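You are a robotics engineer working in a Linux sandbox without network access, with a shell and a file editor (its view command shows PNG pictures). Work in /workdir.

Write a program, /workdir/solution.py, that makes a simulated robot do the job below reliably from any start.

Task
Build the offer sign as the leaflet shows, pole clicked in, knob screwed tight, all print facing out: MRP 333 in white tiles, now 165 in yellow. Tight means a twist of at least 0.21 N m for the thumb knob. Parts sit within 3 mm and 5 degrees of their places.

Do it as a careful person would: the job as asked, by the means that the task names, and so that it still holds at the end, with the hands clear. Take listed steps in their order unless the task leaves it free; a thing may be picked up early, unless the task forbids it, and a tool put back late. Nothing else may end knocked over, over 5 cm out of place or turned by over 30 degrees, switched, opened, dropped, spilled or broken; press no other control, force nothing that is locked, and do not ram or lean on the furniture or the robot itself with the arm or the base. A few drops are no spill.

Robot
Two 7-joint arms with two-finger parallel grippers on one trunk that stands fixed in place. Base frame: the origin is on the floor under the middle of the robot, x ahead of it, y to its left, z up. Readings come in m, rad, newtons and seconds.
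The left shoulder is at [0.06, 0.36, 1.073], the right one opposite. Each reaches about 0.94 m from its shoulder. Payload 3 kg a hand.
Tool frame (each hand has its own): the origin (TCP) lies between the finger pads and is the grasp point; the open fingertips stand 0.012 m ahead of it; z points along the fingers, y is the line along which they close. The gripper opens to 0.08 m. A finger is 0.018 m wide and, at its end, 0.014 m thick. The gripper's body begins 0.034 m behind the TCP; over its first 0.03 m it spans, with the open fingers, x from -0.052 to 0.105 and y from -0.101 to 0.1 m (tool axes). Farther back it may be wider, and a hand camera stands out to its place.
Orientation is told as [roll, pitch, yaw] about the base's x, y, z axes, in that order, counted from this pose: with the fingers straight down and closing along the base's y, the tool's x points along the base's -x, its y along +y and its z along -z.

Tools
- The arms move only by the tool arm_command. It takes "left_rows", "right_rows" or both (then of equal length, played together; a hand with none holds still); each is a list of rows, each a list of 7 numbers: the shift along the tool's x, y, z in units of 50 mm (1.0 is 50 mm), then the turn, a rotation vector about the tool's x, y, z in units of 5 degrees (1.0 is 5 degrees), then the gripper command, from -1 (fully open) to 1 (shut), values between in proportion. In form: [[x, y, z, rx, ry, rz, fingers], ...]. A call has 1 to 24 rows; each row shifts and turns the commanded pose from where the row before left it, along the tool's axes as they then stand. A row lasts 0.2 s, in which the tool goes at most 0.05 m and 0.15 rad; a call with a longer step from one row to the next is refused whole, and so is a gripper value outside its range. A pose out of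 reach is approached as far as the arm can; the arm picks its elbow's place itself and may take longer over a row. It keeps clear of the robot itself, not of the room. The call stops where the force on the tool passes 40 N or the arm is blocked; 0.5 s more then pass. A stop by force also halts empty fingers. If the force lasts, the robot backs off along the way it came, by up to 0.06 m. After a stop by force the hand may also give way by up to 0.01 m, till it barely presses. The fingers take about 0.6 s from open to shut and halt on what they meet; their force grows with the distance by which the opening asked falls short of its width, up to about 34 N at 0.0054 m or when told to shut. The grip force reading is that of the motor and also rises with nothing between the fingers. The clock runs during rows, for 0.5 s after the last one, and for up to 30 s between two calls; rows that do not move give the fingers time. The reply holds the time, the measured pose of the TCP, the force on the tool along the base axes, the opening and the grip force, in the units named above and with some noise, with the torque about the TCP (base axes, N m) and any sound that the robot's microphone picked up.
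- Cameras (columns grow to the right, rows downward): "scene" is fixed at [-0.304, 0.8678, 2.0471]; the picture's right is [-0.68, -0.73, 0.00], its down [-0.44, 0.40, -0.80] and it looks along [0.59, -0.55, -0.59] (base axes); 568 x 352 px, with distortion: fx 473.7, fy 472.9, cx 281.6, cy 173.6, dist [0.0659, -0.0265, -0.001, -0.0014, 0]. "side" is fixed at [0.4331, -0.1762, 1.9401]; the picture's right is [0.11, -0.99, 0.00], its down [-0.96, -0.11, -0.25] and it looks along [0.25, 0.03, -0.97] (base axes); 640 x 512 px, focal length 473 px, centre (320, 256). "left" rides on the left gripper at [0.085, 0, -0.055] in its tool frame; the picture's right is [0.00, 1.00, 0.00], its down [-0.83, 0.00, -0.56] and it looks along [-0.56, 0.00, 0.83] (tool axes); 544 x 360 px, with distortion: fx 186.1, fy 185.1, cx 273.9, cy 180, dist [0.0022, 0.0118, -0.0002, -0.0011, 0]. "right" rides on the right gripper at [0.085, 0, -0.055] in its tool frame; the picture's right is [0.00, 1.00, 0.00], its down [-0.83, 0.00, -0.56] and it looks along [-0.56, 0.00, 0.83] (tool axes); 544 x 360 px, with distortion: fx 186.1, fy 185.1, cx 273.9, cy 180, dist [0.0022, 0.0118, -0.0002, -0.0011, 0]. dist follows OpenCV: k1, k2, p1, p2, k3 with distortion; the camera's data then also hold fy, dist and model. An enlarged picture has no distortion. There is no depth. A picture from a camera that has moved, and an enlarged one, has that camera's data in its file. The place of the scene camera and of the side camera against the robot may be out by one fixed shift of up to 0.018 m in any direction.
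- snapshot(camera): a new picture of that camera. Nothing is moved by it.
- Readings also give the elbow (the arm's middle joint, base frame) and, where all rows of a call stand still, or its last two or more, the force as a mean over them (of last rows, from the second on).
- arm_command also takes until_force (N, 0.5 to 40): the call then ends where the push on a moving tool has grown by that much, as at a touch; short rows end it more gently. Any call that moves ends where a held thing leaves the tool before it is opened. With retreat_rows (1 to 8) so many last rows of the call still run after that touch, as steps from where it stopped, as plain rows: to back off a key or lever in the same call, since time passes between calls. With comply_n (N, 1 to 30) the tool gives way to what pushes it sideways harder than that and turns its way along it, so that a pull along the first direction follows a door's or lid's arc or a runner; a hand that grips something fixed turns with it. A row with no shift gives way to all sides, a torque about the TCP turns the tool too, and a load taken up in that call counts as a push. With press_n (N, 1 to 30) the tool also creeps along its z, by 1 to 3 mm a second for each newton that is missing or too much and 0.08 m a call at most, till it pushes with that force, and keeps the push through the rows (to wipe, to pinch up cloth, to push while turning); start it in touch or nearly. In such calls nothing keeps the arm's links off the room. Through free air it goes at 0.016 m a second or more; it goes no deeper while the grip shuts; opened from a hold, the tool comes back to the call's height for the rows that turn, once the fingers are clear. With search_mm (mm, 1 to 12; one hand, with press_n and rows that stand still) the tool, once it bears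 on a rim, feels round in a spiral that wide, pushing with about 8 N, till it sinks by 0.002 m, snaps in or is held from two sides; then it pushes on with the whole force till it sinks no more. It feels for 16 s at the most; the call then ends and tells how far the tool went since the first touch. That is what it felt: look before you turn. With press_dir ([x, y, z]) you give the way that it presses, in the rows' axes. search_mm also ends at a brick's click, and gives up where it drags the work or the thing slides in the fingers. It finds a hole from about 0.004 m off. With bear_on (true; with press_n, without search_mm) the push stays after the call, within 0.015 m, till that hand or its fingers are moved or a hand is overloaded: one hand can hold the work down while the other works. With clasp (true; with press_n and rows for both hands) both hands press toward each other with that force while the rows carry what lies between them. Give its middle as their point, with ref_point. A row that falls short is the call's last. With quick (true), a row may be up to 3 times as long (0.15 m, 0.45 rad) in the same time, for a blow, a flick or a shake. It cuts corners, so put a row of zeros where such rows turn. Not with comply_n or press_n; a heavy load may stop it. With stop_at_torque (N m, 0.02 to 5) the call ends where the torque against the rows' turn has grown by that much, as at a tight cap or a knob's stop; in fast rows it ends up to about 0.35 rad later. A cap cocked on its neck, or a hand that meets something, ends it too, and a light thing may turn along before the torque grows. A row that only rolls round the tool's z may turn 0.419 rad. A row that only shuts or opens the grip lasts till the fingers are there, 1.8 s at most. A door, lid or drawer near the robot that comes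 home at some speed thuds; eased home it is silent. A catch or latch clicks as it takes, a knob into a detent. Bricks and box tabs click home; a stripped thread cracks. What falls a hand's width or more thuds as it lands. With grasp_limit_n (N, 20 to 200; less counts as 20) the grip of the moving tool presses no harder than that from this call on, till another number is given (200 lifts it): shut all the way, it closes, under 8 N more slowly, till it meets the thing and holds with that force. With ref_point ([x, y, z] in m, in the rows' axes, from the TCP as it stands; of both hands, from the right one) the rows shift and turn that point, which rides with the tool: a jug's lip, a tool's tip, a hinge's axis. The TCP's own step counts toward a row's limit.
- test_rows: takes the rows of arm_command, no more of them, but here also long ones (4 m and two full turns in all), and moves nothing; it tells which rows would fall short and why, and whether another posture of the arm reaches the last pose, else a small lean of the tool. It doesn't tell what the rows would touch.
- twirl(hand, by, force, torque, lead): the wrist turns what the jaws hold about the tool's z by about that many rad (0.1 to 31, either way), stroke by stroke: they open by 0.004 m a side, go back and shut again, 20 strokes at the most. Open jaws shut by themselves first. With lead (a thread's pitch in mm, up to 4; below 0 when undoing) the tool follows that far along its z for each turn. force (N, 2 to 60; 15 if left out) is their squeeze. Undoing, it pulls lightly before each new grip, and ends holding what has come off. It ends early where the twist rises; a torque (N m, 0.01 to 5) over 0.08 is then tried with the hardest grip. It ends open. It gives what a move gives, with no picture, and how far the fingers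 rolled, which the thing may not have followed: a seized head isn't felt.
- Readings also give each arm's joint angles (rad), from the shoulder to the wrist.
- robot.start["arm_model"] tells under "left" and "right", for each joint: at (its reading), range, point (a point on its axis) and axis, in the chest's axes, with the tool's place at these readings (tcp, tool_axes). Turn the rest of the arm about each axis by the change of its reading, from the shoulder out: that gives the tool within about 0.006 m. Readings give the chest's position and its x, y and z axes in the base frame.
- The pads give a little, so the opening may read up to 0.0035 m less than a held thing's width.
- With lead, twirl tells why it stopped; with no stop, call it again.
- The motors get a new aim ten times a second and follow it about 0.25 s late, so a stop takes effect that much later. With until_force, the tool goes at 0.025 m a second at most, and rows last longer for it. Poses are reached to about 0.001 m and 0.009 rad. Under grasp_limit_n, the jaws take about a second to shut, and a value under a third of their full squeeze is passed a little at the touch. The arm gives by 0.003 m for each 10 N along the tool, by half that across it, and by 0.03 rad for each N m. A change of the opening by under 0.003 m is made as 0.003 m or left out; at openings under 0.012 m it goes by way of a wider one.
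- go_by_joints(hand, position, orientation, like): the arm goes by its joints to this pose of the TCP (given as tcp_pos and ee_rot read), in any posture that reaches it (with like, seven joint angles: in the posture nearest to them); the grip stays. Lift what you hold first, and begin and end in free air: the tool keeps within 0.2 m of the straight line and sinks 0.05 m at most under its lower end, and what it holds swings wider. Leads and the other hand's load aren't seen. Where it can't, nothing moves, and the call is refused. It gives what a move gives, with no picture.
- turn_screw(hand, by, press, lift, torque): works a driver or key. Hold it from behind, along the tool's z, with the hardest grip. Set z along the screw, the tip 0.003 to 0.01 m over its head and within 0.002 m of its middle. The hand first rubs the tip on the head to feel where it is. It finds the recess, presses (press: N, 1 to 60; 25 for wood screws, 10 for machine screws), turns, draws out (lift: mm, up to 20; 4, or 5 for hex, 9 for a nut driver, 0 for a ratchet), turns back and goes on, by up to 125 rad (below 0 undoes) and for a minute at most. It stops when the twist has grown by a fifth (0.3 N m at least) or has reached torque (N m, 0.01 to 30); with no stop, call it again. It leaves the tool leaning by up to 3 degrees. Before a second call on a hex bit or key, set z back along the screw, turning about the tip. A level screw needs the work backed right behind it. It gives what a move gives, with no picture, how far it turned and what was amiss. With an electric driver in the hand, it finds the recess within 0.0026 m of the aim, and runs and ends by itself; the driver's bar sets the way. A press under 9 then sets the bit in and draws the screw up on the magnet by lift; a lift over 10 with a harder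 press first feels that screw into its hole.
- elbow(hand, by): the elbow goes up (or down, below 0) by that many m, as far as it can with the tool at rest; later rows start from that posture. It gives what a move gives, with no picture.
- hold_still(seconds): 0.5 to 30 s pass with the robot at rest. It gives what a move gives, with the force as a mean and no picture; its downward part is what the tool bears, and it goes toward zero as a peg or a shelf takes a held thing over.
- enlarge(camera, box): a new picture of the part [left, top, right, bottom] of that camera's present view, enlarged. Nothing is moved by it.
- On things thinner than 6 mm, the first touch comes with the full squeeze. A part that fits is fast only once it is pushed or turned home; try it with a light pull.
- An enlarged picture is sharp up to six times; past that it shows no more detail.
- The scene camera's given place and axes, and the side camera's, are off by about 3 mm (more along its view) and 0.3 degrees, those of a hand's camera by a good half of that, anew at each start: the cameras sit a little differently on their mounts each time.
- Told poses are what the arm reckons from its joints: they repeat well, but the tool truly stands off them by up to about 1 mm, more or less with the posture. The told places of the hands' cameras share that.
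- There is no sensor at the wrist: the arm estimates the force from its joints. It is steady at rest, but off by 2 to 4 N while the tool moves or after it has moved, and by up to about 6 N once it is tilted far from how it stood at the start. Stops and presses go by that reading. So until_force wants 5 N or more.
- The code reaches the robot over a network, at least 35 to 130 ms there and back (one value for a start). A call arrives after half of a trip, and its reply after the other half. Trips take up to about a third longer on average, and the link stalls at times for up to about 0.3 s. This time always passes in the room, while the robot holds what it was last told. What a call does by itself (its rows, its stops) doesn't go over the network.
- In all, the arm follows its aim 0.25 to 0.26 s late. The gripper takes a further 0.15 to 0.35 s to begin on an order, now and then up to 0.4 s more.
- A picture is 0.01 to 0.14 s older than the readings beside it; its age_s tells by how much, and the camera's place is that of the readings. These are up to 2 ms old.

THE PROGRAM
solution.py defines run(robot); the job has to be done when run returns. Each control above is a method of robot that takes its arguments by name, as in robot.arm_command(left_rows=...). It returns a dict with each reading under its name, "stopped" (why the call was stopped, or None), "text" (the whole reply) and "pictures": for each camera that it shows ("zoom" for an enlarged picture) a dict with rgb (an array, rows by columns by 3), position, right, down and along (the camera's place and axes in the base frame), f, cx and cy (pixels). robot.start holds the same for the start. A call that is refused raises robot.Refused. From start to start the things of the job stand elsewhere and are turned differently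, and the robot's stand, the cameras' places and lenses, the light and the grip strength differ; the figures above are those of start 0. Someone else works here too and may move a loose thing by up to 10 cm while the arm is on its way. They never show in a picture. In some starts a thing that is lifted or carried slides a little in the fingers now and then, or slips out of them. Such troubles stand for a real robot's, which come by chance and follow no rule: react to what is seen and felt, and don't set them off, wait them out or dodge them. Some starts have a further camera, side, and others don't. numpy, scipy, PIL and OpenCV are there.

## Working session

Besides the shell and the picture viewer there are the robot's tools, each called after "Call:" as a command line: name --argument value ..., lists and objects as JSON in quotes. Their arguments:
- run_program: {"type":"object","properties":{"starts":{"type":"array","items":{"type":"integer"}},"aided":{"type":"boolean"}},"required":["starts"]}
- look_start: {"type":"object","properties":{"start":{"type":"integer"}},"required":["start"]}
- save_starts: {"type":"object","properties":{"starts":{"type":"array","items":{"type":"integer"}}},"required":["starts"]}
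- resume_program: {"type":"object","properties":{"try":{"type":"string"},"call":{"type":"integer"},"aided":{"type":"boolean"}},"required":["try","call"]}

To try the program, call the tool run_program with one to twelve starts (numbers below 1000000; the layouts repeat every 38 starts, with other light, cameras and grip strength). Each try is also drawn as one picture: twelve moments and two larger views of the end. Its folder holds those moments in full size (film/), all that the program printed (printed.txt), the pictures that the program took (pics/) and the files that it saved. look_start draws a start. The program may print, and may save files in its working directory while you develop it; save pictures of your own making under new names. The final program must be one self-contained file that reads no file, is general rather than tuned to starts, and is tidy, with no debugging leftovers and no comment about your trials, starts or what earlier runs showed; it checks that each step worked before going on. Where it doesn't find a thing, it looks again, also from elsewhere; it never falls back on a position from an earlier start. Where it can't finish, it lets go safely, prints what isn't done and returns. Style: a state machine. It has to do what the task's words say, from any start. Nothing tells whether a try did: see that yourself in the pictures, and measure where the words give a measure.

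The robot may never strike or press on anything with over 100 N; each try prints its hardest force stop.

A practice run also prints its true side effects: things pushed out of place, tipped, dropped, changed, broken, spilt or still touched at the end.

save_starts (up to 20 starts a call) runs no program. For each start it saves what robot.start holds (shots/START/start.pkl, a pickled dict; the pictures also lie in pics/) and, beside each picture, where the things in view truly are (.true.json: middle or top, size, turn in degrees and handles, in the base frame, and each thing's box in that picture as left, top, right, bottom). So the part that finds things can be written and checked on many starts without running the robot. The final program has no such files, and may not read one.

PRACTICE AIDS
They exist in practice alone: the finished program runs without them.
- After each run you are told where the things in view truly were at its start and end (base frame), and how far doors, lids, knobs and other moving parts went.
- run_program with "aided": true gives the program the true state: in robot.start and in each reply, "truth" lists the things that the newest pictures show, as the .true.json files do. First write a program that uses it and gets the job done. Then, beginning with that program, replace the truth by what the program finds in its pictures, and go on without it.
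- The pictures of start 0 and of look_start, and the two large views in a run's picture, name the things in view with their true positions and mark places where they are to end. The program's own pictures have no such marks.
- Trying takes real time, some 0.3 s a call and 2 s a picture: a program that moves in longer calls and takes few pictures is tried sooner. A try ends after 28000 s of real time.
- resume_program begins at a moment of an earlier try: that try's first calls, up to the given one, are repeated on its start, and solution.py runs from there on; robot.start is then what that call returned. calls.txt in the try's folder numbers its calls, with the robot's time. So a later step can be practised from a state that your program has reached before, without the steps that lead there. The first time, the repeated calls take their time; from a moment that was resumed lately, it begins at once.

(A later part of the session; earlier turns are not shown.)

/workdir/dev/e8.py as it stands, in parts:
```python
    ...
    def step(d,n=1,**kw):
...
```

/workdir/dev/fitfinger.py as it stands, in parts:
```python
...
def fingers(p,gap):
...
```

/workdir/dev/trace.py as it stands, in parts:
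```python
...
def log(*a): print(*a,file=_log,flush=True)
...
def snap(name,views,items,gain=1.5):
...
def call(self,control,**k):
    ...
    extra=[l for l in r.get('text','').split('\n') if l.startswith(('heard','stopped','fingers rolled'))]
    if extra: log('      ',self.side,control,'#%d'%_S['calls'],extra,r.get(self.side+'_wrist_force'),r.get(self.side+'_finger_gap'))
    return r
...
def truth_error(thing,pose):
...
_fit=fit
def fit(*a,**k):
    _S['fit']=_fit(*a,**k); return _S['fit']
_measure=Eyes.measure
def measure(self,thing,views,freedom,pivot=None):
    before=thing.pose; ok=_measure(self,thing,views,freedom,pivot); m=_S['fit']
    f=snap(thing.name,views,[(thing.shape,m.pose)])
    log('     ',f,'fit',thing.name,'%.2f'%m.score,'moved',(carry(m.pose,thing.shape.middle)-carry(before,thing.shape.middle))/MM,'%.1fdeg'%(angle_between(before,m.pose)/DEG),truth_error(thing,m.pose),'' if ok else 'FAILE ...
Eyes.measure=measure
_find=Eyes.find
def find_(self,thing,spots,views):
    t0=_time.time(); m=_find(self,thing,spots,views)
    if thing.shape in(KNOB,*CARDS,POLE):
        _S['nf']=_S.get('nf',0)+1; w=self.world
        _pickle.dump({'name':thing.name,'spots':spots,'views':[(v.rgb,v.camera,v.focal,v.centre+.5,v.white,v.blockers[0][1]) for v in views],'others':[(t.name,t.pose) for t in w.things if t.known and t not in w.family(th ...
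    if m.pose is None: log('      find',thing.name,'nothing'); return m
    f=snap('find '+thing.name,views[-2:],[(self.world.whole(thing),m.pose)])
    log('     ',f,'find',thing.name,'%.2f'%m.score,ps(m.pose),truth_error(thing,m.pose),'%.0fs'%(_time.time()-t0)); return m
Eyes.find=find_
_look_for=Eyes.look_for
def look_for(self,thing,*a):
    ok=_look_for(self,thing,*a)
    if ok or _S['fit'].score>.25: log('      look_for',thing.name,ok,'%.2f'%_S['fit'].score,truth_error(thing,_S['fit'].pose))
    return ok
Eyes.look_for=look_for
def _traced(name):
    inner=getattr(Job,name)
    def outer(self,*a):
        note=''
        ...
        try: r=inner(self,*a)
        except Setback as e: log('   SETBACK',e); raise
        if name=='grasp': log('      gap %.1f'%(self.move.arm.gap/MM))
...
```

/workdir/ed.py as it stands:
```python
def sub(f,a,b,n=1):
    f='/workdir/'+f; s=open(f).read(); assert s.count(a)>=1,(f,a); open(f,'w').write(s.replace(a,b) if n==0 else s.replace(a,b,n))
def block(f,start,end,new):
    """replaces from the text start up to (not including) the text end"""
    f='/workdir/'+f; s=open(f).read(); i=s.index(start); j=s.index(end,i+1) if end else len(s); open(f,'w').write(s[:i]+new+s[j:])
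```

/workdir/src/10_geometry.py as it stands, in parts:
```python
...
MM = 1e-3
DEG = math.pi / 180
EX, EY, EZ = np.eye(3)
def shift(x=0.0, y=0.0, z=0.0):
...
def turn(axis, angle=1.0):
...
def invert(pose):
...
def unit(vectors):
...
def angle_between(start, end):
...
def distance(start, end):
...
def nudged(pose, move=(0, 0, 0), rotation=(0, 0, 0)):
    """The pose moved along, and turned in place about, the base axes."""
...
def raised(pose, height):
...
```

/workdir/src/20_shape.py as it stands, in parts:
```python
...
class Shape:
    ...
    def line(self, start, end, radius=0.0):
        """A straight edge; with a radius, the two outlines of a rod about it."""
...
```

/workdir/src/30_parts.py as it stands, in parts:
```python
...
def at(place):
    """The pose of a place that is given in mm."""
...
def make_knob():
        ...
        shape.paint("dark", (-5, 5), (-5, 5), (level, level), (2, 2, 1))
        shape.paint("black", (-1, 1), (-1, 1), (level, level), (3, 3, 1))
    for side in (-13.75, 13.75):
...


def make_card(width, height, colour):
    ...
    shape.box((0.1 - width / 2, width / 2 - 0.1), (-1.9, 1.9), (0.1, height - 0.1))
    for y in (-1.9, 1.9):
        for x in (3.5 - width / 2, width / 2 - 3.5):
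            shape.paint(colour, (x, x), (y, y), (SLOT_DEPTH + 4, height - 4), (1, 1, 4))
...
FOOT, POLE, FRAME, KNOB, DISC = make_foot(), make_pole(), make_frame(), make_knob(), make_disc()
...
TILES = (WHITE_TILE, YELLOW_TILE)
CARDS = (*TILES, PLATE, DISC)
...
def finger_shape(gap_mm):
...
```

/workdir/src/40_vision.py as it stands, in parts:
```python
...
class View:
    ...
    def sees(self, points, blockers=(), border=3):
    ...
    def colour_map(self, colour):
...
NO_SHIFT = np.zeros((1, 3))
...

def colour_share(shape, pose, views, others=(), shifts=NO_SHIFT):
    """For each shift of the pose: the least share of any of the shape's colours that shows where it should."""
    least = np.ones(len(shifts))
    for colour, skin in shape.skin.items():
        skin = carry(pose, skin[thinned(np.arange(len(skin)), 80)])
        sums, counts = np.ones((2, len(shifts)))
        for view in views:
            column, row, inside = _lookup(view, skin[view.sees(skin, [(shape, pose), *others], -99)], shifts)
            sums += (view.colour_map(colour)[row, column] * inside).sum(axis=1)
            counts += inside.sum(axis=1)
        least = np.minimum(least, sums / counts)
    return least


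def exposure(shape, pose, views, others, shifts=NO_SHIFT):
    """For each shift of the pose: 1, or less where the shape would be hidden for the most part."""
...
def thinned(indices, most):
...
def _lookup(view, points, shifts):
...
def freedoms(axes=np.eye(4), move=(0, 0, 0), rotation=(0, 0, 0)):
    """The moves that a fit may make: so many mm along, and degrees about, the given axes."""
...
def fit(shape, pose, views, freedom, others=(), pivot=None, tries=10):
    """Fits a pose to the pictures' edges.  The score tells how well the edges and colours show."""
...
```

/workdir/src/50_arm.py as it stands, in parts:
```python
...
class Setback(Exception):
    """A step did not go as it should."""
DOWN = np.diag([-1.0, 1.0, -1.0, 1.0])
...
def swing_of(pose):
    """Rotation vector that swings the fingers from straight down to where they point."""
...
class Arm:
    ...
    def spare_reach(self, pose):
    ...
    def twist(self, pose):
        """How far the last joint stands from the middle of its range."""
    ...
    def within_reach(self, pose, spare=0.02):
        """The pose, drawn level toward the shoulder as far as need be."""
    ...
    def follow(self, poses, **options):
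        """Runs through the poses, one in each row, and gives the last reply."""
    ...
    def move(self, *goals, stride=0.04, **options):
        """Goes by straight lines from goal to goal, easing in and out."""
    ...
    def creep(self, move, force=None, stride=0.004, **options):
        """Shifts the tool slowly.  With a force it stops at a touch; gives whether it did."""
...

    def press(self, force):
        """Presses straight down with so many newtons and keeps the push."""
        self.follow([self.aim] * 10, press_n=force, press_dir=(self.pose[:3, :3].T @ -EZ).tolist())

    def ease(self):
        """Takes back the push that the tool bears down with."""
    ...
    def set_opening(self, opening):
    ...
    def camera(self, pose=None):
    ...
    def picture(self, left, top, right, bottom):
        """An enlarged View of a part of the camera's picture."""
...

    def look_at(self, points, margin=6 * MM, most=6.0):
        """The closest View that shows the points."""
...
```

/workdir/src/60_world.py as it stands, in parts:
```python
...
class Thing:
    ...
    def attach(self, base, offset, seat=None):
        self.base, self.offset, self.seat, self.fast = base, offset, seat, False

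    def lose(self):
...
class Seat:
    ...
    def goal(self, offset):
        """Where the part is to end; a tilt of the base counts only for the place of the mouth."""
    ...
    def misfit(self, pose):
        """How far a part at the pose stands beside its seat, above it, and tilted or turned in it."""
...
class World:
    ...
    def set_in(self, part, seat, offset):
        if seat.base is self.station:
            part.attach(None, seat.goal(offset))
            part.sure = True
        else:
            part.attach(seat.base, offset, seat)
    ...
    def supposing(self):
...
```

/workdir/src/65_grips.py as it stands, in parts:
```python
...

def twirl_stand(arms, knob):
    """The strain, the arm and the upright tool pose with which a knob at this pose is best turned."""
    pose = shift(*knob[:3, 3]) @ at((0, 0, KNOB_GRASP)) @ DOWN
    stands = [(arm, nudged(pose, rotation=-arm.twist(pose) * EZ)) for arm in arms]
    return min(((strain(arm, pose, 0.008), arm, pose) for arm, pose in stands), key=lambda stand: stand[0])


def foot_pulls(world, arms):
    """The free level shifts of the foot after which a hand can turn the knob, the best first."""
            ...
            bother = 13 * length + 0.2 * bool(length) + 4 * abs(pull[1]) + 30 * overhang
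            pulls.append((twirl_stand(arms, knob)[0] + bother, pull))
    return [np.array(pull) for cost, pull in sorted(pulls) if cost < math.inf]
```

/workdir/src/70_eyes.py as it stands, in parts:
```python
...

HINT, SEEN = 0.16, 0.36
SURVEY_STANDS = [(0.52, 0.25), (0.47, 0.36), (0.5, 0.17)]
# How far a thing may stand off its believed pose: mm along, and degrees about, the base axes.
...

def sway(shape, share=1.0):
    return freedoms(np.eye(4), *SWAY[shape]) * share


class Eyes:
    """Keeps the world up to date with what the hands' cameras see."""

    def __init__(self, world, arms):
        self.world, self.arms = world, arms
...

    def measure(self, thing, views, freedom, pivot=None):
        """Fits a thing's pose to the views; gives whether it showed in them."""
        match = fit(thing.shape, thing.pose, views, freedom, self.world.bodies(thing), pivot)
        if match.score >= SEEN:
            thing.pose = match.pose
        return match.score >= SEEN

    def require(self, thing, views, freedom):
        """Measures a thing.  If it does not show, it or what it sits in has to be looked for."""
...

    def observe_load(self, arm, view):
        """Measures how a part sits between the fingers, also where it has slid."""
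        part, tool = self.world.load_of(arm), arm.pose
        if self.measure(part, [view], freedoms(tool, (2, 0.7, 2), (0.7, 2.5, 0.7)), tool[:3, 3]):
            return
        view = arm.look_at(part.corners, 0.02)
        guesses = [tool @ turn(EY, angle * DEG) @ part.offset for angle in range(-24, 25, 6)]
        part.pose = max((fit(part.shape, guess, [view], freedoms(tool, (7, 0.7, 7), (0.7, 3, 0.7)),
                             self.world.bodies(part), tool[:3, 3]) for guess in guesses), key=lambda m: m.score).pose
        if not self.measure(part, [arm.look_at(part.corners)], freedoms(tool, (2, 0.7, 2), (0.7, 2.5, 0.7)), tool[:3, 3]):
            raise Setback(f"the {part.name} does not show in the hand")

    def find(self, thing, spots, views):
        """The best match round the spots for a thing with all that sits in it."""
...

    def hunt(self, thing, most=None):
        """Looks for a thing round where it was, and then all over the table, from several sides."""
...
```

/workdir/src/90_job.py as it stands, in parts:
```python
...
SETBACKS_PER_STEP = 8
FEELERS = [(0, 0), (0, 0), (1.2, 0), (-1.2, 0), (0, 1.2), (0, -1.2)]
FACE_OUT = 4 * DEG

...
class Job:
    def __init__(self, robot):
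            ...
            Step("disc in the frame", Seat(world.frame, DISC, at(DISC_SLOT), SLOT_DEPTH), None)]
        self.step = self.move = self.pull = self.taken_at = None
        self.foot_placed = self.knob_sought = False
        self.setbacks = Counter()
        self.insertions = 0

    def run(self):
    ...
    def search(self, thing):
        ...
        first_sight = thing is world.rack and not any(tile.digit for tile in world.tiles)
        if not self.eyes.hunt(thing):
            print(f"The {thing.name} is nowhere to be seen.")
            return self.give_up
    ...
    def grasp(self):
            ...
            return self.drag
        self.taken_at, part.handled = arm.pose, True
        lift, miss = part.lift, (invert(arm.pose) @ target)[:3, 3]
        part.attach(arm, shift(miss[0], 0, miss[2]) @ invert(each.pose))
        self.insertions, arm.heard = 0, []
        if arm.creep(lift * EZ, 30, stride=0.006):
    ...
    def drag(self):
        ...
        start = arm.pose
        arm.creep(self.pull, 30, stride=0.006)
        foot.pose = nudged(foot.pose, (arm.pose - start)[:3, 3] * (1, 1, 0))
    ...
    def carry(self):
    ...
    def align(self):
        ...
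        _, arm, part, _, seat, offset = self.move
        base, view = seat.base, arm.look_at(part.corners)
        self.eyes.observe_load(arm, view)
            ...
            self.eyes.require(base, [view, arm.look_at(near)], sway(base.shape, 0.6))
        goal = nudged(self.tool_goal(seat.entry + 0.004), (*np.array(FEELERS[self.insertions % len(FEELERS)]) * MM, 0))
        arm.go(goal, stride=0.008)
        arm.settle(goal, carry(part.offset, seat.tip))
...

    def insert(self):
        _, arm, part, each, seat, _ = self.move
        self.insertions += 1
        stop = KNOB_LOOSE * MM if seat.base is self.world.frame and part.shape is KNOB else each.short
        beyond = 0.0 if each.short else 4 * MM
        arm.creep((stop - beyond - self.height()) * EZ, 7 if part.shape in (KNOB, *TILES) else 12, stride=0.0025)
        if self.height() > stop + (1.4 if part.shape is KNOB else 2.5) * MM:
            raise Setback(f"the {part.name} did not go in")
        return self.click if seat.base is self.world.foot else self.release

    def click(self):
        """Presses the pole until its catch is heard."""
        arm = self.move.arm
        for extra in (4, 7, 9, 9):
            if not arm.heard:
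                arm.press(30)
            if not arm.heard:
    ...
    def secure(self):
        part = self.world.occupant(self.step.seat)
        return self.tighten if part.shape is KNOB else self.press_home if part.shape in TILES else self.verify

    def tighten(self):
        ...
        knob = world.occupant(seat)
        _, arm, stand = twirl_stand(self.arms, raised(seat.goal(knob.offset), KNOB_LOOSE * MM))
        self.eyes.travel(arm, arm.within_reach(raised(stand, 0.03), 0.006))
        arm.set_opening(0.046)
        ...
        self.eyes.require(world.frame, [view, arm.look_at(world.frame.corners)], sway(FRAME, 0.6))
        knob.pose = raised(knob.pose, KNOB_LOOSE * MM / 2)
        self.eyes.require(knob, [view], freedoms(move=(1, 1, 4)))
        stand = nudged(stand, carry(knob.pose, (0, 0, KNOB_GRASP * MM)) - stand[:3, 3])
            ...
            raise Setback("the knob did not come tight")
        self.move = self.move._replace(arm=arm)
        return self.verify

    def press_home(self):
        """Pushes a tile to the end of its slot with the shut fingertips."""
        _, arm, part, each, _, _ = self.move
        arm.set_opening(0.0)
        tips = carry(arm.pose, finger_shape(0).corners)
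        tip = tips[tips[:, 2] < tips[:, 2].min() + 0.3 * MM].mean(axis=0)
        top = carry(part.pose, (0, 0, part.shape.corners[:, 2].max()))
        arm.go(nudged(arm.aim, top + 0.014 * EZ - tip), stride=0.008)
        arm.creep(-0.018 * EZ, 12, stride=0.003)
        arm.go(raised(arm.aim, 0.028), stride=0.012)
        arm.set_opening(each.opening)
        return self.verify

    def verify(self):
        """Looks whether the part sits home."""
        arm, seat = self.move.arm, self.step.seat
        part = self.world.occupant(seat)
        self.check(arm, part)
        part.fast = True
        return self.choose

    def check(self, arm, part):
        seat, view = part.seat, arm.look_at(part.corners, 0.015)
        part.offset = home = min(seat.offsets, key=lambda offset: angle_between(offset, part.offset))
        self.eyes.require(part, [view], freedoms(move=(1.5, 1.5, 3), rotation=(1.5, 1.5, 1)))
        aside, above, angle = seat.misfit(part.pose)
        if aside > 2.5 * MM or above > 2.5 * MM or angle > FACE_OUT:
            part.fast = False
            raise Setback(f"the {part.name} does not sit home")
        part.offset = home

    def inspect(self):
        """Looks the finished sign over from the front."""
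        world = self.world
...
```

```bash
cd /workdir && echo == 0; sed -n '/plan_pull/,$p' runs/028_start0/log.txt | cut -c1-150 | head -64; echo == 1;  sed -n '/approach right knob/,$p' runs/028_start1/log.txt | cut -c1-150 | head -120
```

```text
== 0
#36 68s/110s plan_pull 
      o023 find knob 0.63 [658.3 -394.7 876.0] h6.0 t0.0  err [1.3 0.3 0. ] h-39 tilt0 3s
      o024 find knob 0.68 [657.9 -395.2 876.0] h3.0 t0.0  err [ 0.9 -0.2  0. ] h-42 tilt0 1s
      look_for knob True 0.71  err [ 0.5 -0.   0.2] h-42 tilt0
#41 78s/122s approach right foot  lean 10 cost 0.21 -> station
      o025 fit foot 0.57 moved [0.2 0.1 0.3] 0.1deg  err [-0.3  1.4  0.6] h0 tilt0 
      o026 fit foot 0.60 moved [ 0.7 -0.2 -0. ] 0.2deg  err [0.3 1.1 0.6] h1 tilt0 
#46 88s/128s grasp 
      gap 24.8
#53 95s/133s drag [-48.   0.   0.]
      o027 fit foot 0.60 moved [ 6.  -1.5 -0.5] 0.3deg  err [0.1 0.1 0.1] h0 tilt0 
#57 100s/142s plan_pull 
#57 100s/143s approach right foot  lean 0 cost 0.02 -> station
      o028 fit foot 0.65 moved [-0.3  0.9  0.7] 0.0deg  err [-0.2  1.   0.8] h0 tilt0 
      o029 fit foot 0.59 moved [ 0.3 -0.8 -0.3] 0.1deg  err [0.1 0.3 0.6] h0 tilt0 
#61 104s/146s grasp 
      gap 24.8
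#65 109s/150s drag [-8.  0.  0.]
      o030 fit foot 0.66 moved [-0.4 -0.2  0.2] 0.1deg  err [0.5 0.7 0.8] h1 tilt0 
#69 112s/155s approach right pole  lean 20 cost 0.22 -> foot
      o031 fit pole 0.68 moved [ 1.  -0.2 -0.5] 0.1deg  err [1.4 0.4 0.6] h-0 tilt0 
      o032 fit pole 0.69 moved [ 1.2 -0.1  0.1] 0.2deg  err [2.7 0.3 0.7] h0 tilt0 
#74 119s/161s grasp 
      gap 16.0
#82 127s/169s carry 
#83 132s/174s align 
      o033 fit pole 0.70 moved [-1.6  0.3  0.4] 0.1deg  err [ 0.8 -0.  -0. ] h-0 tilt0 
      o034 fit foot 0.61 moved [-0.   0.1 -0.1] 0.0deg  err [0.4 0.8 0.7] h1 tilt0 
#91 137s/182s insert 
      height 1.2 [-1.4  0.3  8.3]
#92 141s/188s click 
       right arm_command #93 ['heard: snap'] [-3.6, -1.7, 29.6] 0.016
#95 146s/194s release 
#97 148s/196s verify 
      o035 fit pole 0.78 moved [ 1.2 -0.5 -0.6] 0.9deg  err [ 0.9  0.7 -0.6] h-1 tilt0 
      misfit 1.3 -0.6 0.9
#98 148s/196s approach right frame  lean 17 cost 0.19 -> pole
      o036 fit frame 0.66 moved [ 1.9 -2.2 -0.1] 0.3deg  err [ 1.8 -1.7  1.4] h0 tilt0 
      o037 fit frame 0.63 moved [-0.5 -0.   0.3] 0.2deg  err [ 1.3 -1.8  1.6] h0 tilt0 
#104 159s/205s grasp 
      gap 24.0
#112 168s/212s carry 
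#113 172s/217s align 
      o038 fit frame 0.59 moved [-1.   0.6 -0.7] 0.3deg  err [ 1.5 -1.3  0.8] h0 tilt0 
      o039 fit pole 0.75 moved [ 0.6 -2.7 -0. ] 0.2deg  err [ 0.3 -1.5  0. ] h-0 tilt0 
#121 177s/223s insert 
      height -0.2 [-2.6  2.7  5.2]
#123 184s/230s release 
#125 187s/233s verify 
      o040 fit frame 0.52 moved [ 1.1 -0.2 -0.1] 0.8deg  err [ 1.1 -1.2  1.4] h0 tilt1 
      misfit 1.1 -0.1 0.8
#126 187s/234s approach right knob  lean 10 cost 0.12 -> frame
      o041 fit knob 0.75 moved [-0.1 -0.   0.1] 0.0deg  err [ 0.4 -0.1  0.4] h-42 tilt0 
      o042 fit knob 0.63 moved [-0.   0.1  0.1] 0.0deg  err [0.4 0.1 0.5] h-42 tilt0 
#132 198s/243s grasp 
      gap 26.8
#136 203s/247s carry 
#137 208s/254s align 
      o043 fit knob 0.65 moved [-0.3 -0.   0.1] 0.2deg  err [0.8 0.4 0.9] h-42 tilt0 
      o044 fit frame 0.57 moved [-0.3  1.7 -0.3] 1.0deg  err [-0.3  0.7  1.3] h0 tilt1 
#145 214s/261s insert 
       right arm_command #146 ["stopped in row 5 (right hand): the force on the tool changed by as much as was asked; the commanded pose now lies on t
      height 5.8 [0.8 1.6 0.7]
#146 216s/265s release 
== 1
#132 196s/263s approach right knob  lean 34 cost 0.36 -> frame
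      o053 fit knob 0.75 moved [-2.2 -1.5 -0.1] 0.0deg  err [-1.5 -2.  -0. ] h-59 tilt0 
      o054 fit knob 0.78 moved [0.1 0.  0. ] 0.0deg  err [-1.4 -2.   0. ] h-59 tilt0 
#137 204s/270s grasp 
      gap 27.3
#145 212s/277s carry 
#146 217s/283s align 
      o055 fit knob 0.81 moved [ 0.4 -0.3  0.1] 0.5deg  err [-1.4 -1.4  0.6] h-59 tilt1 
      o056 fit frame 0.69 moved [ 0.6 -0.  -0.8] 0.8deg  err [-1.2 -1.2  0.2] h-0 tilt1 
#150 219s/287s insert 
       right arm_command #151 ["stopped in row 5 (right hand): the force on the tool changed by as much as was asked; the commanded pose now lies on t
   SETBACK the knob did not go in
#151 221s/289s recover 
#154 224s/293s carry 
#155 225s/294s align 
      o057 fit knob 0.79 moved [ 0.3 -0.1 -1.4] 0.5deg  err [-1.2 -1.9  0. ] h-61 tilt0 
      o058 fit frame 0.70 moved [-0.1 -0.2  0.1] 0.4deg  err [-1.3 -1.3  0.2] h-0 tilt1 
#163 230s/300s insert 
       right arm_command #164 ["stopped in row 5 (right hand): the force on the tool changed by as much as was asked; the commanded pose now lies on t
   SETBACK the knob did not go in
#164 232s/301s recover 
#167 235s/305s carry 
#168 236s/306s align 
      o059 fit knob 0.81 moved [-0.2  0.1 -1.1] 0.8deg  err [-0.9 -1.4  0.2] h-64 tilt0 
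      o060 fit frame 0.70 moved [-0.   0.2  0.1] 0.1deg  err [-1.3 -1.2  0.3] h-1 tilt1 
#176 241s/312s insert 
       right arm_command #177 ["stopped in row 5 (right hand): the force on the tool changed by as much as was asked; the commanded pose now lies on t
      height 6.2 [ 1.2  2.7 -0.9]
#177 243s/314s release 
#179 246s/316s tighten 
      o061 fit frame 0.46 moved [0.6 0.5 0.2] 0.8deg  err [-0.7  0.4  0.5] h0 tilt1 
      o062 fit knob 0.78 moved [ 0.5 -0.5  3.6] 0.0deg  err [-0.1  0.5  0.5] h-66 tilt0 
       right twirl #190 ['fingers rolled: 18.326'] [0.4, -0.8, -2.5] 0.0424
       right twirl #191 ['fingers rolled: 15.708'] [1.3, -1.0, -0.3] 0.0424
       right twirl #192 ['fingers rolled: 3.648', 'stopped: the twist at the wrist rose to the torque asked for'] [0.6, 0.4, -2.5] 0.0429
       right twirl #193 ['fingers rolled: 0.017', 'stopped: the twist at the wrist rose to the torque asked for'] [1.4, 1.1, -1.6] 0.0416
       right twirl #194 ['fingers rolled: 0.017', 'stopped: the twist at the wrist rose to the torque asked for'] [0.3, -0.3, 0.3] 0.0416
#196 449s/512s verify 
      o063 fit knob 0.76 moved [ 0.2 -0.8  0.2] 1.0deg  err [-0.4  0.1  0.4] h-38 tilt0 
      misfit 0.8 0.2 1.0
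#197 449s/513s approach left yellow tile 1 lean 28 cost 0.02 -> frame
      o064 fit yellow tile 0.86 moved [ 2.6  0.3 -0.8] 0.5deg  err [-1.   0.  -0.3] h-0 tilt0 
      o065 fit yellow tile 0.89 moved [ 0.5 -0.  -0. ] 0.1deg  err [-0.5  0.  -0.3] h-0 tilt0 
#204 459s/520s grasp 
      gap 39.2
#208 464s/525s carry 
#209 469s/529s align 
      o066 fit yellow tile 0.86 moved [-0.1  0.1  0.1] 1.4deg  err [-0.4 -0.5 -0.6] h-1 tilt1 
      o067 fit frame 0.53 moved [-0.6  0.5 -1.5] 1.1deg  err [-0.3 -0.1 -2. ] h1 tilt0 
#217 474s/536s insert 
      height 9.4 [ 1.  -0.4  0.1]
#218 475s/537s release 
#220 478s/540s press_home 
#226 486s/546s verify 
      o068 fit yellow tile 0.92 moved [-0.7 -0.4  0.3] 0.4deg  err [-1.1 -0.4 -1.5] h0 tilt1 
      misfit 0.8 0.3 0.4
#227 486s/547s approach left yellow tile 6 lean 0 cost 0.50 -> tile rack
      o069 fit yellow tile 0.74 moved [ 1.6 -0.6 -0.5] 0.3deg  err [ 0.3 -0.5 -0.5] h-0 tilt0 
      o070 fit yellow tile 0.66 moved [ 0.2  0.2 -0.1] 0.5deg  err [ 0.6 -0.3 -0.6] h-0 tilt0 
#233 494s/553s grasp 
      gap 3.2
#241 502s/560s carry 
#242 506s/566s align 
      o071 fit yellow tile 0.62 moved [ 0.1 -0.5 -0.4] 0.8deg  err [ 0.5 -0.7 -1.6] h-0 tilt0 
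      o072 fit tile rack 0.47 moved [ 0.4  1.  -0.1] 0.0deg  err [-0.1  1.   0.2] h0 tilt0 
#250 512s/573s insert 
       left arm_command #251 ["stopped in row 5 (left hand): the force on the tool changed by as much as was asked; the commanded pose now lies on the
   SETBACK the yellow tile did not go in
#251 513s/575s recover 
#254 516s/579s search yellow tile
      o073 find yellow tile 0.11 [718.2 251.1 885.9] h24.9 t90.0  err [ 37.8 -28.  -28.1] h25 tilt0 5s
      find yellow tile nothing
      find yellow tile nothing
      o074 find yellow tile 0.54 [800.9 152.2 885.9] h164.0 t90.0  err [ 63.6 -17.4 -28.1] h164 tilt0 5s
      o075 find yellow tile 0.06 [776.8 146.3 889.9] h125.6 t90.0  err [ 86.5 -56.5 -24.1] h126 tilt0 2s
      o076 find yellow tile 0.07 [777.5 24.9 877.9] h20.3 t90.0  err [126.1  63.4 -99.1] h21 tilt1 2s
      o077 find yellow tile 0.22 [793.7 123.3 877.9] h-83.6 t90.0  err [ 82.3 -24.4 -36.1] h-84 tilt0 4s
      o078 find yellow tile 0.23 [772.3 157.9 877.9] h-93.8 t90.0  err [ 66.4  10.3 -36.1] h-94 tilt0 2s
      look_for yellow tile False 0.25  err [ 67.   11.1 -35.8] h-92 tilt0
      o079 find yellow tile 0.06 [748.8 260.9 885.9] h91.3 t90.0  err [ 41.5  52.5 -28.1] h91 tilt0 3s
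      o080 find yellow tile 0.09 [717.7 401.8 889.9] h-47.9 t90.0  err [ 30.2  30.2 -24.1] h-48 tilt0 2s
      find yellow tile nothing
      find yellow tile nothing
      o081 find yellow tile 0.36 [799.5 183.5 877.9] h-178.3 t90.0  err [ 61.    4.6 -36.1] h-178 tilt0 3s
      find yellow tile nothing
      find yellow tile nothing
      look_for yellow tile False 0.36  err [ 57.3   4.4 -28.1] h-179 tilt0
      find yellow tile nothing
      look_for yellow tile False 0.36  err [ 57.3   4.4 -28.1] h-179 tilt0
      o082 find yellow tile 0.26 [695.9 400.6 877.9] h1.0 t90.0  err [ 18.4  52.1 -36.1] h1 tilt0 3s
      find yellow tile nothing
      find yellow tile nothing
      find yellow tile nothing
      find yellow tile nothing
      o083 find yellow tile 0.05 [753.1 170.5 877.9] h82.4 t90.0  err [ 49.2  22.7 -36.1] h82 tilt0 2s
      o084 find yellow tile 0.62 [749.6 340.7 877.9] h-81.6 t90.0  err [ 46.1  18.5 -36.1] h-82 tilt0 3s
      o085 find yellow tile 0.22 [721.0 268.4 885.9] h-86.9 t90.0  err [ 11.3   6.9 -28.1] h-87 tilt0 2s
      o086 find yellow tile 0.14 [747.2 324.1 889.9] h-78.1 t90.0  err [ 32.9   4.9 -24.1] h-78 tilt0 4s
      find yellow tile nothing
      find yellow tile nothing
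      o087 find yellow tile 0.19 [631.5 70.4 889.9] h18.1 t90.0  err [-47.6 -98.1 -24.1] h18 tilt0 5s
      find yellow tile nothing
      o088 find yellow tile 0.10 [752.0 111.5 885.9] h-63.7 t90.0  err [ 30.4 -39.2 -28.1] h-64 tilt0 3s
      o089 find yellow tile 0.24 [679.9 382.1 889.9] h-60.6 t90.0  err [-13.1   6.5 -24.1] h-61 tilt0 3s
      find yellow tile nothing
      find yellow tile nothing
      find yellow tile nothing
      find yellow tile nothing
      find yellow tile nothing
      find yellow tile nothing
      find yellow tile nothing
      find yellow tile nothing
      find yellow tile nothing
      find yellow tile nothing
      find yellow tile nothing
      find yellow tile nothing
      find yellow tile nothing
      find yellow tile nothing
      find yellow tile nothing
   SETBACK the right arm fell short
```

```bash
cd /workdir && sed -n '/#146 216s/,$p' runs/028_start0/log.txt | cut -c1-150 | head -12; sed -n '146,153p' runs/028_start0/calls.txt | cut -c1-400; sed -n '151p;164p;177p;251p' runs/028_start1/calls.txt | cut -c1-300; python3 mont.py v/a.png 2 0.75 runs/028_start37/o059* runs/028_start37/o050* runs/028_start1/o056* runs/028_start1/o067* runs/028_start1/o072* runs/028_start37/o038*;  python3 mont.py v/b.png 3 1 runs/028_start1/o055* runs/028_start1/o071* runs/028_start1/o070* runs/028_start37/o049* runs/028_start37/o058* runs/028_start37/o055*
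```

```text
#146 216s/265s release 
#148 218s/268s tighten 
      o045 fit frame 0.49 moved [ 1.  -0.5 -0.3] 0.2deg  err [0.8 0.2 1. ] h0 tilt1 
      o046 fit knob 0.72 moved [0.2 0.1 3.2] 0.0deg  err [0.4 0.2 0.7] h-44 tilt0 
   SETBACK the left arm fell short
#155 229s/277s recover 
#157 232s/278s tighten 
      o047 fit frame 0.48 moved [0.  0.2 0.2] 0.2deg  err [0.8 0.4 1.1] h0 tilt1 
      o048 fit knob 0.64 moved [ 0.   0.2 -2.5] 0.0deg  err [0.2 0.6 1.2] h-44 tilt0 
   SETBACK the left arm fell short
#162 235s/281s recover 
#164 237s/282s tighten 
146 215.5 s arm_command
147 216.7 s arm_command
148 218.0 s arm_command
149 221.9 s arm_command
150 225.9 s arm_command
151 227.1 s arm_command
152 227.2 s enlarge
153 227.3 s enlarge
151 220.8 s arm_command
164 231.7 s arm_command
177 243.0 s arm_command
251 513.2 s arm_command
```

View /workdir/v/a.png

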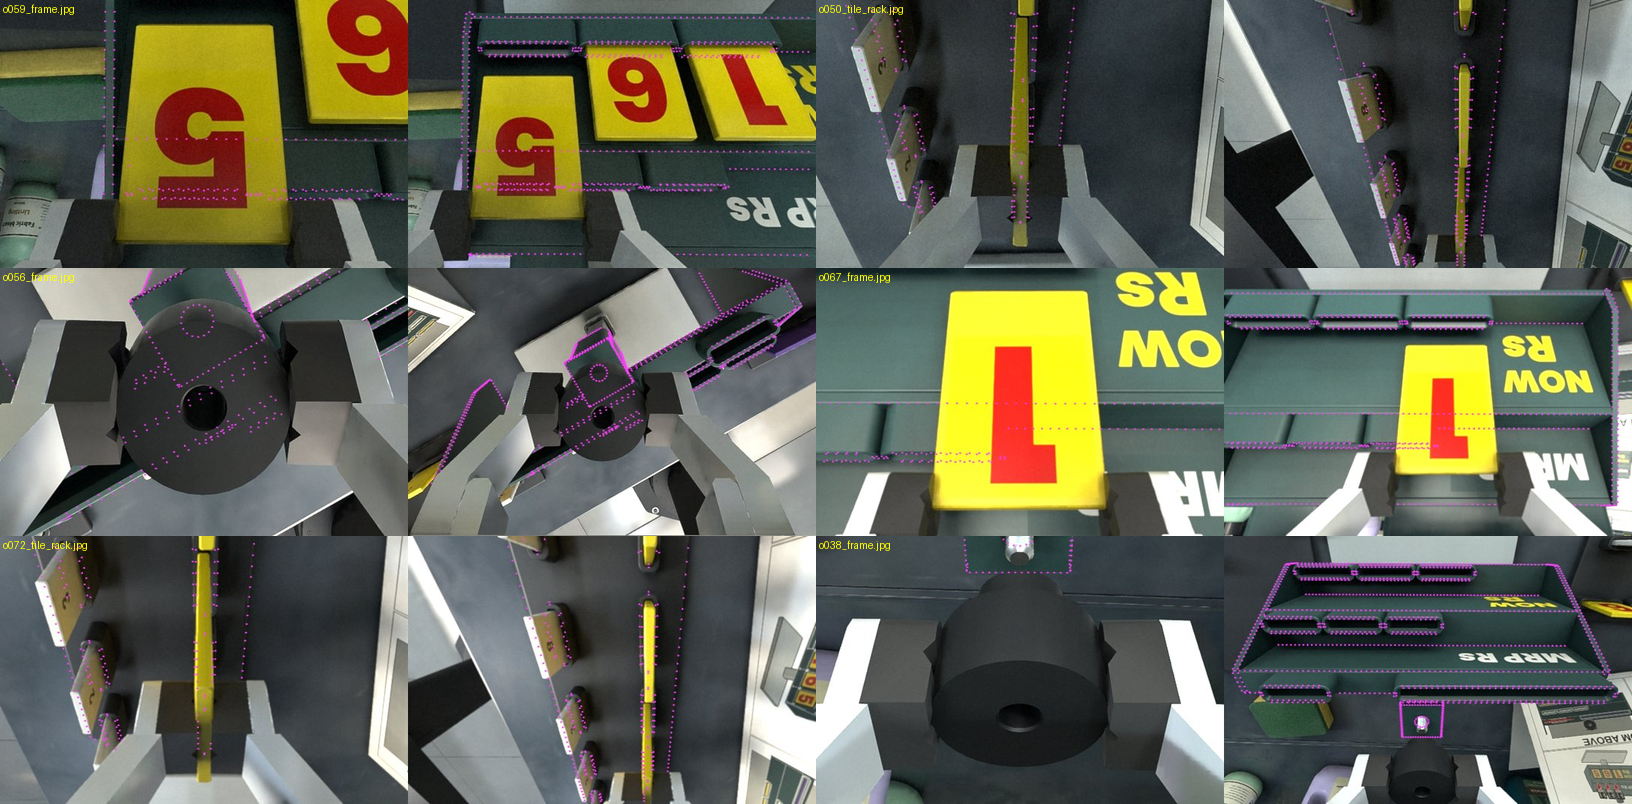

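View /workdir/v/b.png

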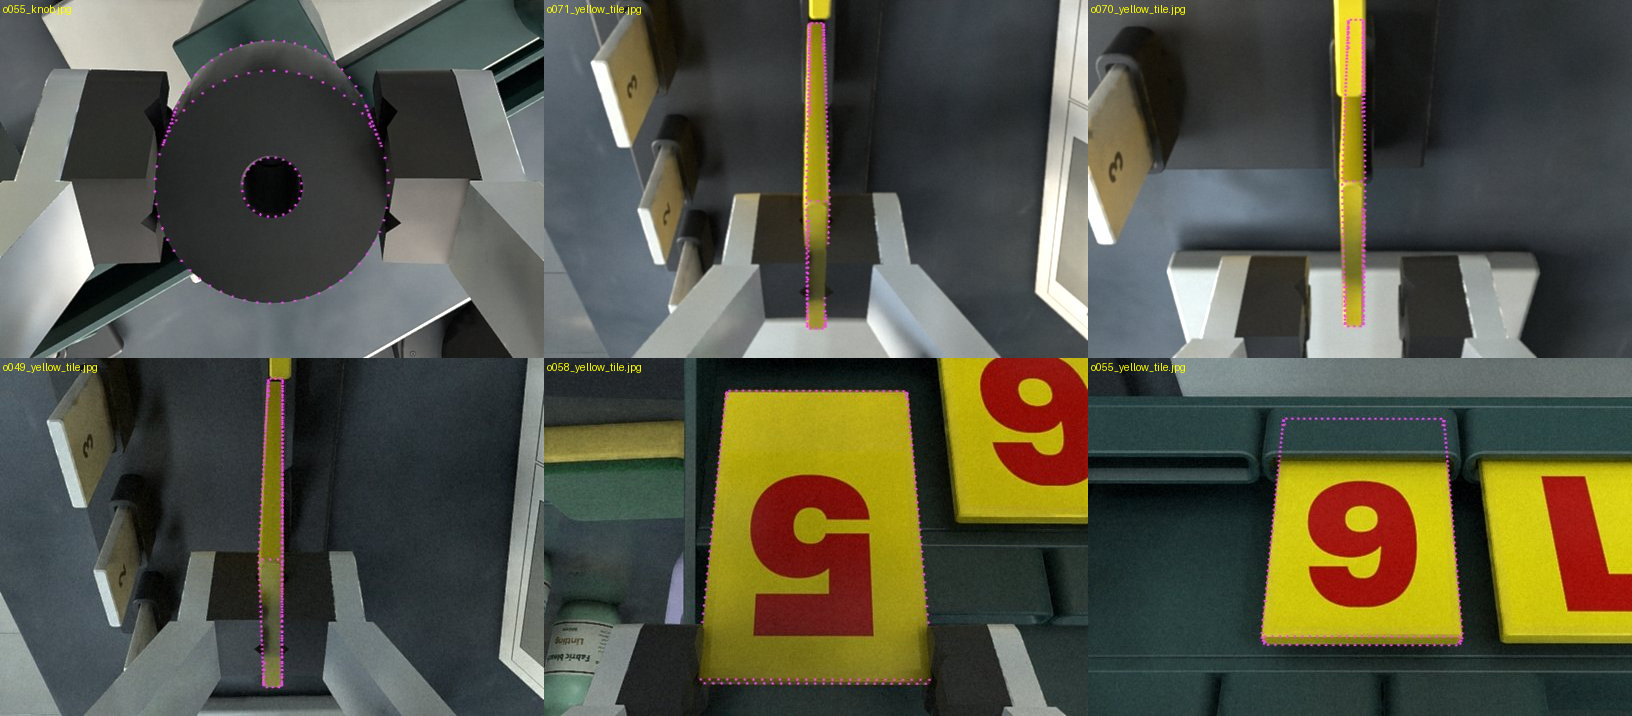

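```bash
cd /workdir && python3 - <<'E'
from ed import *
f='src/40_vision.py'
block(f,'def colour_share(','def exposure(','''def colour_share(shape, pose, views, others=(), shifts=NO_SHIFT):
    """For each shift of the pose: the share of the shape's skin that shows in its colours."""
    sums, counts = np.ones((2, len(shifts)))
    for view, (colour, skin) in product(views, shape.skin.items()):
        skin = carry(pose, skin[thinned(np.arange(len(skin)), 80)])
        column, row, inside = _lookup(view, skin[view.sees(skin, [(shape, pose), *others], -99)], shifts)
        sums += (view.colour_map(colour)[row, column] * inside).sum(axis=1)
        counts += inside.sum(axis=1)
    return sums / counts


''')
f='src/30_parts.py'
sub(f,'(level, level), (3, 3, 1))','(level, level), (5, 5, 1))')
sub(f,'''    for y in (-1.9, 1.9):
        for x in (3.5''','''    shape.spacing = 0.5
    for x, z in product((0.1 - width / 2, width / 2 - 0.1), (0.1, height - 0.1)):
        shape.line((x, -1.4, z), (x, 1.4, z))
    for y in (-1.9, 1.9):
        for x in (3.5''')
f='src/50_arm.py'
sub(f,'''    def press(self, force):
        """Presses straight down with so many newtons and keeps the push."""
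        self.follow([self.aim] * 10, press_n=force, press_dir=(self.pose[:3, :3].T @ -EZ).tolist())
''','''    def press(self, force, **options):
        """Presses straight down with so many newtons and keeps the push."""
        self.follow([self.aim] * 10, press_n=force, press_dir=(self.pose[:3, :3].T @ -EZ).tolist(), **options)
''')
f='src/60_world.py'
sub(f,'''        self.base, self.offset, self.seat, self.fast = base, offset, seat, False
''','''        self.base, self.offset, self.seat = base, offset, seat
        self.sure, self.fast = True, False
''')
sub(f,'''            part.attach(None, seat.goal(offset))
            part.sure = True
''','''            part.attach(None, seat.goal(offset))
''')
f='src/65_grips.py'
block(f,'def twirl_stand(','def foot_pulls(','''def twirl_stand(arms, knob):
    """The arm that best turns a knob whose seat is at this pose, and its upright pose for that."""
    pose = shift(*knob[:3, 3]) @ at((0, 0, KNOB_LOOSE + KNOB_GRASP)) @ DOWN
    arm = max(arms, key=lambda arm: arm.spare_reach(pose))
    return arm, nudged(pose, rotation=-arm.twist(pose) * EZ)


''')
sub(f,'pulls.append((twirl_stand(arms, knob)[0] + bother, pull))','pulls.append((strain(*twirl_stand(arms, knob), 0.006) + bother, pull))')
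f='src/70_eyes.py'
sub(f,'HINT, SEEN = 0.16, 0.36\n','HINT = 0.16\n')
sub(f,'''def sway(shape, share=1.0):
    return freedoms(np.eye(4), *SWAY[shape]) * share
''','''def sway(shape, share=1.0):
    return freedoms(np.eye(4), *SWAY[shape]) * share


def shows(thing, match):
    """Whether a match is good enough.  The large parts have many faint edges."""
    return match.score > (0.28 if thing.shape.size > 0.1 else 0.42)
''')
block(f,'    def measure(','    def require(','''    def measure(self, thing, views, freedom):
        """Fits a thing's pose to the views; gives whether it showed in them."""
        world = self.world
        parts = world.family(thing) if thing is world.rack else [thing]
        match = fit(world.whole(thing) if parts[1:] else thing.shape, thing.pose, views, freedom, world.bodies(*parts))
        if shows(thing, match):
            thing.pose = match.pose
        return shows(thing, match)

''')
block(f,'    def observe_load(','    def find(','''    def observe_load(self, arm, view):
        """Measures how a part sits between the fingers.  It is taken to have slid only where that shows clearly."""
        part, tool = self.world.load_of(arm), arm.pose
        fit_from = partial(fit, part.shape, views=[view], others=self.world.bodies(part), pivot=tool[:3, 3])
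        held = fit_from(part.pose, freedom=freedoms(tool, (0.8, 0.6, 0.8), (0.6, 1.2, 0.6)))
        slid = max((fit_from(tool @ turn(EY, angle * DEG) @ part.offset, freedom=freedoms(tool, (7, 0.7, 7), (0.7, 4, 0.7)))
                    for angle in range(-21, 22, 7)), key=lambda match: match.score)
        match = slid if slid.score > held.score + 0.04 else held
        if not shows(part, match):
            raise Setback(f"the {part.name} does not show in the hand")
        part.pose = match.pose

''')
sub(f,'''        if match.score >= SEEN:
            thing.pose, thing.sure = match.pose, True
        return thing.sure
''','''        if shows(thing, match):
            thing.pose, thing.sure = match.pose, True
        return thing.sure
''')
sub(f,'''    def measure(self''','''    def watcher(self, thing):
        """An arm whose camera shows a thing from close by; if need be, one is brought there."""
        world, corners = self.world, thing.corners
        for arm in self.arms:
            if np.linalg.norm(arm.camera()[:3, 3] - thing.middle) < 0.11 + 1.5 * thing.shape.size and arm.faces(corners):
                return arm
        return self.stand_over(corners, 0.14 + thing.shape.size, 45, hidden=[thing])

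    def measure(self''')
sub(f,'''    def hunt(self''','''    def look_in(self, part, seat):
        """Gives whether a part that was lost sits in this seat."""
        world = self.world
        with world.supposing():
            part.attach(seat.base, seat.offsets[0], seat)
            view = self.watcher(part).look_at(part.corners, 0.015)
            there = self.measure(part, [view], freedoms(move=(2, 2, 6), rotation=(2, 2, 2)))
            offset = part.offset
        if there:
            part.attach(seat.base, offset, seat)
        return there

    def hunt(self''')
sub('src/50_arm.py','''    def look_at(self''','''    def faces(self, points):
        """Whether most of the points lie within the camera's picture."""
        local = carry(invert(self.camera()), points)
        return np.mean((self.focal * abs(local[:, :2]) < local[:, 2:] * self.picture_size / 2).all(axis=1)) > 0.7

    def look_at(self''')
f='src/90_job.py'
sub(f,'FEELERS = [(0, 0), (0, 0), (1.2, 0), (-1.2, 0), (0, 1.2), (0, -1.2)]\n','')
sub(f,'''        self.setbacks = Counter()
        self.insertions = 0
''','''        self.setbacks, self.misfits = Counter(), Counter()
''')
sub(f,'self.insertions, arm.heard = 0, []','arm.heard = []')
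sub(f,'self.step = self.move = self.pull = self.taken_at = None','self.step = self.move = self.pull = self.taken_at = self.taken_from = None')
sub(f,'self.taken_at, part.handled = arm.pose, True','self.taken_at, self.taken_from, part.handled = arm.pose, part.seat, True')
sub(f,'''        if not self.eyes.hunt(thing):
''','''        seats = (self.move.seat, self.taken_from) if self.move and thing is self.move.part else ()
        if any(self.eyes.look_in(thing, seat) for seat in seats
               if seat and seat.base is not world.station and not world.occupant(seat)):
            return self.choose
        if not self.eyes.hunt(thing):
''')
sub(f,'arm.creep(self.pull, 30, stride=0.006)','arm.creep(self.pull + 5 * MM * unit(self.pull), 30, stride=0.006)')
sub(f,'''base, view = seat.base, arm.look_at(part.corners)''','''base, view = seat.base, arm.look_at(part.corners, 0.01)''')
sub(f,'''        goal = nudged(self.tool_goal(seat.entry + 0.004), (*np.array(FEELERS[self.insertions % len(FEELERS)]) * MM, 0))
''','''        goal = self.tool_goal(seat.entry + 0.004)
''')
block(f,'    def insert(','    def click(','''    def insert(self):
        """Lowers the part into its seat; if it lands on the rim, it feels its way in."""
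        _, arm, part, each, seat, _ = self.move
        end = KNOB_LOOSE * MM if seat.base is self.world.frame and part.shape is KNOB else each.short
        enough = end + (1.4 if part.shape is KNOB else 2.5) * MM
        beyond = 0.0 if each.short else 4 * MM
        arm.creep((end - beyond - self.height()) * EZ, 7 if part.shape in (KNOB, *TILES) else 12, stride=0.0025)
        if self.height() > enough and seat.entry:
            arm.press(9, search_mm=4)
            reached = self.height()
            arm.ease()
            if reached > enough:
                raise Setback(f"the {part.name} did not go in")
        return self.click if seat.base is self.world.foot else self.release

''')
sub(f,'''        _, arm, stand = twirl_stand(self.arms, raised(seat.goal(knob.offset), KNOB_LOOSE * MM))
''','''        arm, stand = twirl_stand(self.arms, seat.goal(knob.offset))
''')
sub(f,'''        knob.pose = raised(knob.pose, KNOB_LOOSE * MM / 2)
''','''        knob.pose = raised(seat.goal(knob.offset), KNOB_LOOSE * MM / 2)
''') if False else None
sub(f,'''        knob.pose = raised(knob.pose, KNOB_LOOSE * MM / 2)
''','''        knob.offset = raised(seat.offsets[0], KNOB_LOOSE * MM / 2)
''')
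sub(f,'''        self.move = self.move._replace(arm=arm)
''','')
sub(f,'''        part = self.world.occupant(self.step.seat)
        return self.tighten if part.shape is KNOB else self.press_home if part.shape in TILES else self.verify
''','''        """Chooses how to make the part in the seat fast.  One that keeps sitting badly is put in anew."""
        seat = self.step.seat
        part = self.world.occupant(seat)
        if part.shape is KNOB:
            return self.tighten
        if self.misfits[seat] >= 2:
            self.misfits[seat] = 0
            self.move = next_move(self.world, self.arms, [part], seat)
            if self.move:
                return self.approach
        return self.press_home if part.shape in TILES or part.shape in CARDS and self.misfits[seat] else self.verify
''')
block(f,'    def press_home(','    def inspect(','''    def press_home(self):
        """Pushes a card to the end of its slot with the shut fingertips."""
        part, arm, each = self.world.occupant(self.step.seat), self.move.arm, self.move.grip
        hover = raised(part.pose @ each.pose, each.short + 0.028)
        if distance(arm.pose, hover) > 0.02:
            self.eyes.travel(arm, arm.within_reach(hover, 0.003))
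        arm.set_opening(0.0)
        tips = carry(arm.pose, finger_shape(0).corners)
        tip = tips[tips[:, 2] < tips[:, 2].min() + 0.3 * MM].mean(axis=0)
        top = carry(part.pose, (0, 0, part.shape.corners[:, 2].max()))
        arm.go(nudged(arm.aim, top + 0.014 * EZ - tip), stride=0.008)
        arm.creep(-0.018 * EZ, 12, stride=0.003)
        arm.go(arm.within_reach(raised(arm.aim, 0.028), 0.003), stride=0.012)
        arm.set_opening(each.opening)
        return self.verify

    def verify(self):
        """Looks whether the part sits home."""
        part = self.world.occupant(self.step.seat)
        self.check(self.eyes.watcher(part), part)
        return self.choose

    def check(self, arm, part):
        seat, part.fast = part.seat, False
        part.offset = home = min(seat.offsets, key=lambda offset: angle_between(offset, part.offset))
        self.eyes.require(part, [arm.look_at(part.corners, 0.015)], freedoms(move=(1.5, 1.5, 3), rotation=(1.5, 1.5, 1)))
        aside, above, angle = seat.misfit(part.pose)
        if aside > 2.5 * MM or above > 2.5 * MM or angle > FACE_OUT:
            self.misfits[seat] += 1
            raise Setback(f"the {part.name} does not sit home")
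        part.offset, part.fast = home, True

''')
f='dev/trace.py'
block(f,'_measure=Eyes.measure','_find=Eyes.find','''_measure=Eyes.measure
def measure(self,thing,views,freedom):
    before=thing.pose; ok=_measure(self,thing,views,freedom); m=_S['fit']
    f=snap(thing.name,views,[(thing.shape,m.pose)])
    log('     ',f,'fit',thing.name,'%.2f'%m.score,'moved',(carry(m.pose,thing.shape.middle)-carry(before,thing.shape.middle))/MM,'%.1fdeg'%(angle_between(before,m.pose)/DEG),truth_error(thing,m.pose),'' if ok else 'FAILED'); return ok
Eyes.measure=measure
_observe_load=Eyes.observe_load
def observe_load(self,arm,view):
    thing=self.world.load_of(arm); before=thing.pose; _S['scores']=[]
    try: _observe_load(self,arm,view)
    finally:
        f=snap('held '+thing.name,[view],[thing.body]); sc=_S['scores']
        log('     ',f,'held',thing.name,'%.2f/%.2f'%(sc[0],max(sc[1:])),'moved',(thing.middle-carry(before,thing.shape.middle))/MM,'%.1fdeg'%(angle_between(before,thing.pose)/DEG),truth_error(thing,thing.pose))
Eyes.observe_load=observe_load
_press=Arm.press
def press(self,force,**k):
    z=self.pose[:3,3].copy(); _press(self,force,**k); log('      press',force,k,(self.pose[:3,3]-z)/MM,_S['text'])
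Arm.press=press
_go=Arm.go
def go(self,*goals,**k):
    try: _go(self,*goals,**k)
    except Setback:
        g=goals[-1]; log('      go failed',self.side,g[:3,3]/MM,'miss',(self.pose[:3,3]-g[:3,3])/MM,'%.1fdeg'%(angle_between(self.pose,g)/DEG),'spare %.0f twist %.0f swing'%(self.spare_reach(g)/MM,self.twist(g)/DEG),swing_of(g)/DEG,'q',np.round(_S['q'][self.side],2).tolist()); raise
Arm.go=go
''')
sub(f,"_S['fit']=_fit(*a,**k); return _S['fit']","_S['fit']=_fit(*a,**k); _S.setdefault('scores',[]).append(_S['fit'].score); return _S['fit']")
sub(f,"""    if extra: log('      ',self.side,control,'#%d'%_S['calls'],extra,""","""    _S['text']=[l for l in r.get('text','').split('\\n') if not l.startswith(('left_','right_','time','chest'))]
    if 'left_joint angles' in r: _S['q']={h:r[h+'_joint angles'] for h in('left','right')}
    extra=[l.replace('the force on the tool changed by as much as was asked','touch')[:60] for l in extra]
    if extra: log('      ',self.side,control,'#%d'%_S['calls'],extra,""")
sub(f,"""        except Setback as e: log('   SETBACK',e); raise""","""        except Setback as e: log('   SETBACK',e,'height %.1f'%(self.height()/MM) if name=='insert' else ''); raise""")
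E
sed -i 's/^        """Chooses how to make the part/        """Chooses how to make the part/' src/90_job.py; python3 build.py dev/trace.py; sed -n '/def secure/,/def tighten/p' src/90_job.py
```

```text
2127 lines
    def secure(self):
        """Chooses how to make the part in the seat fast.  One that keeps sitting badly is put in anew."""
        seat = self.step.seat
        part = self.world.occupant(seat)
        if part.shape is KNOB:
            return self.tighten
        if self.misfits[seat] >= 2:
            self.misfits[seat] = 0
            self.move = next_move(self.world, self.arms, [part], seat)
            if self.move:
                return self.approach
        return self.press_home if part.shape in TILES or part.shape in CARDS and self.misfits[seat] else self.verify

    def tighten(self):
```

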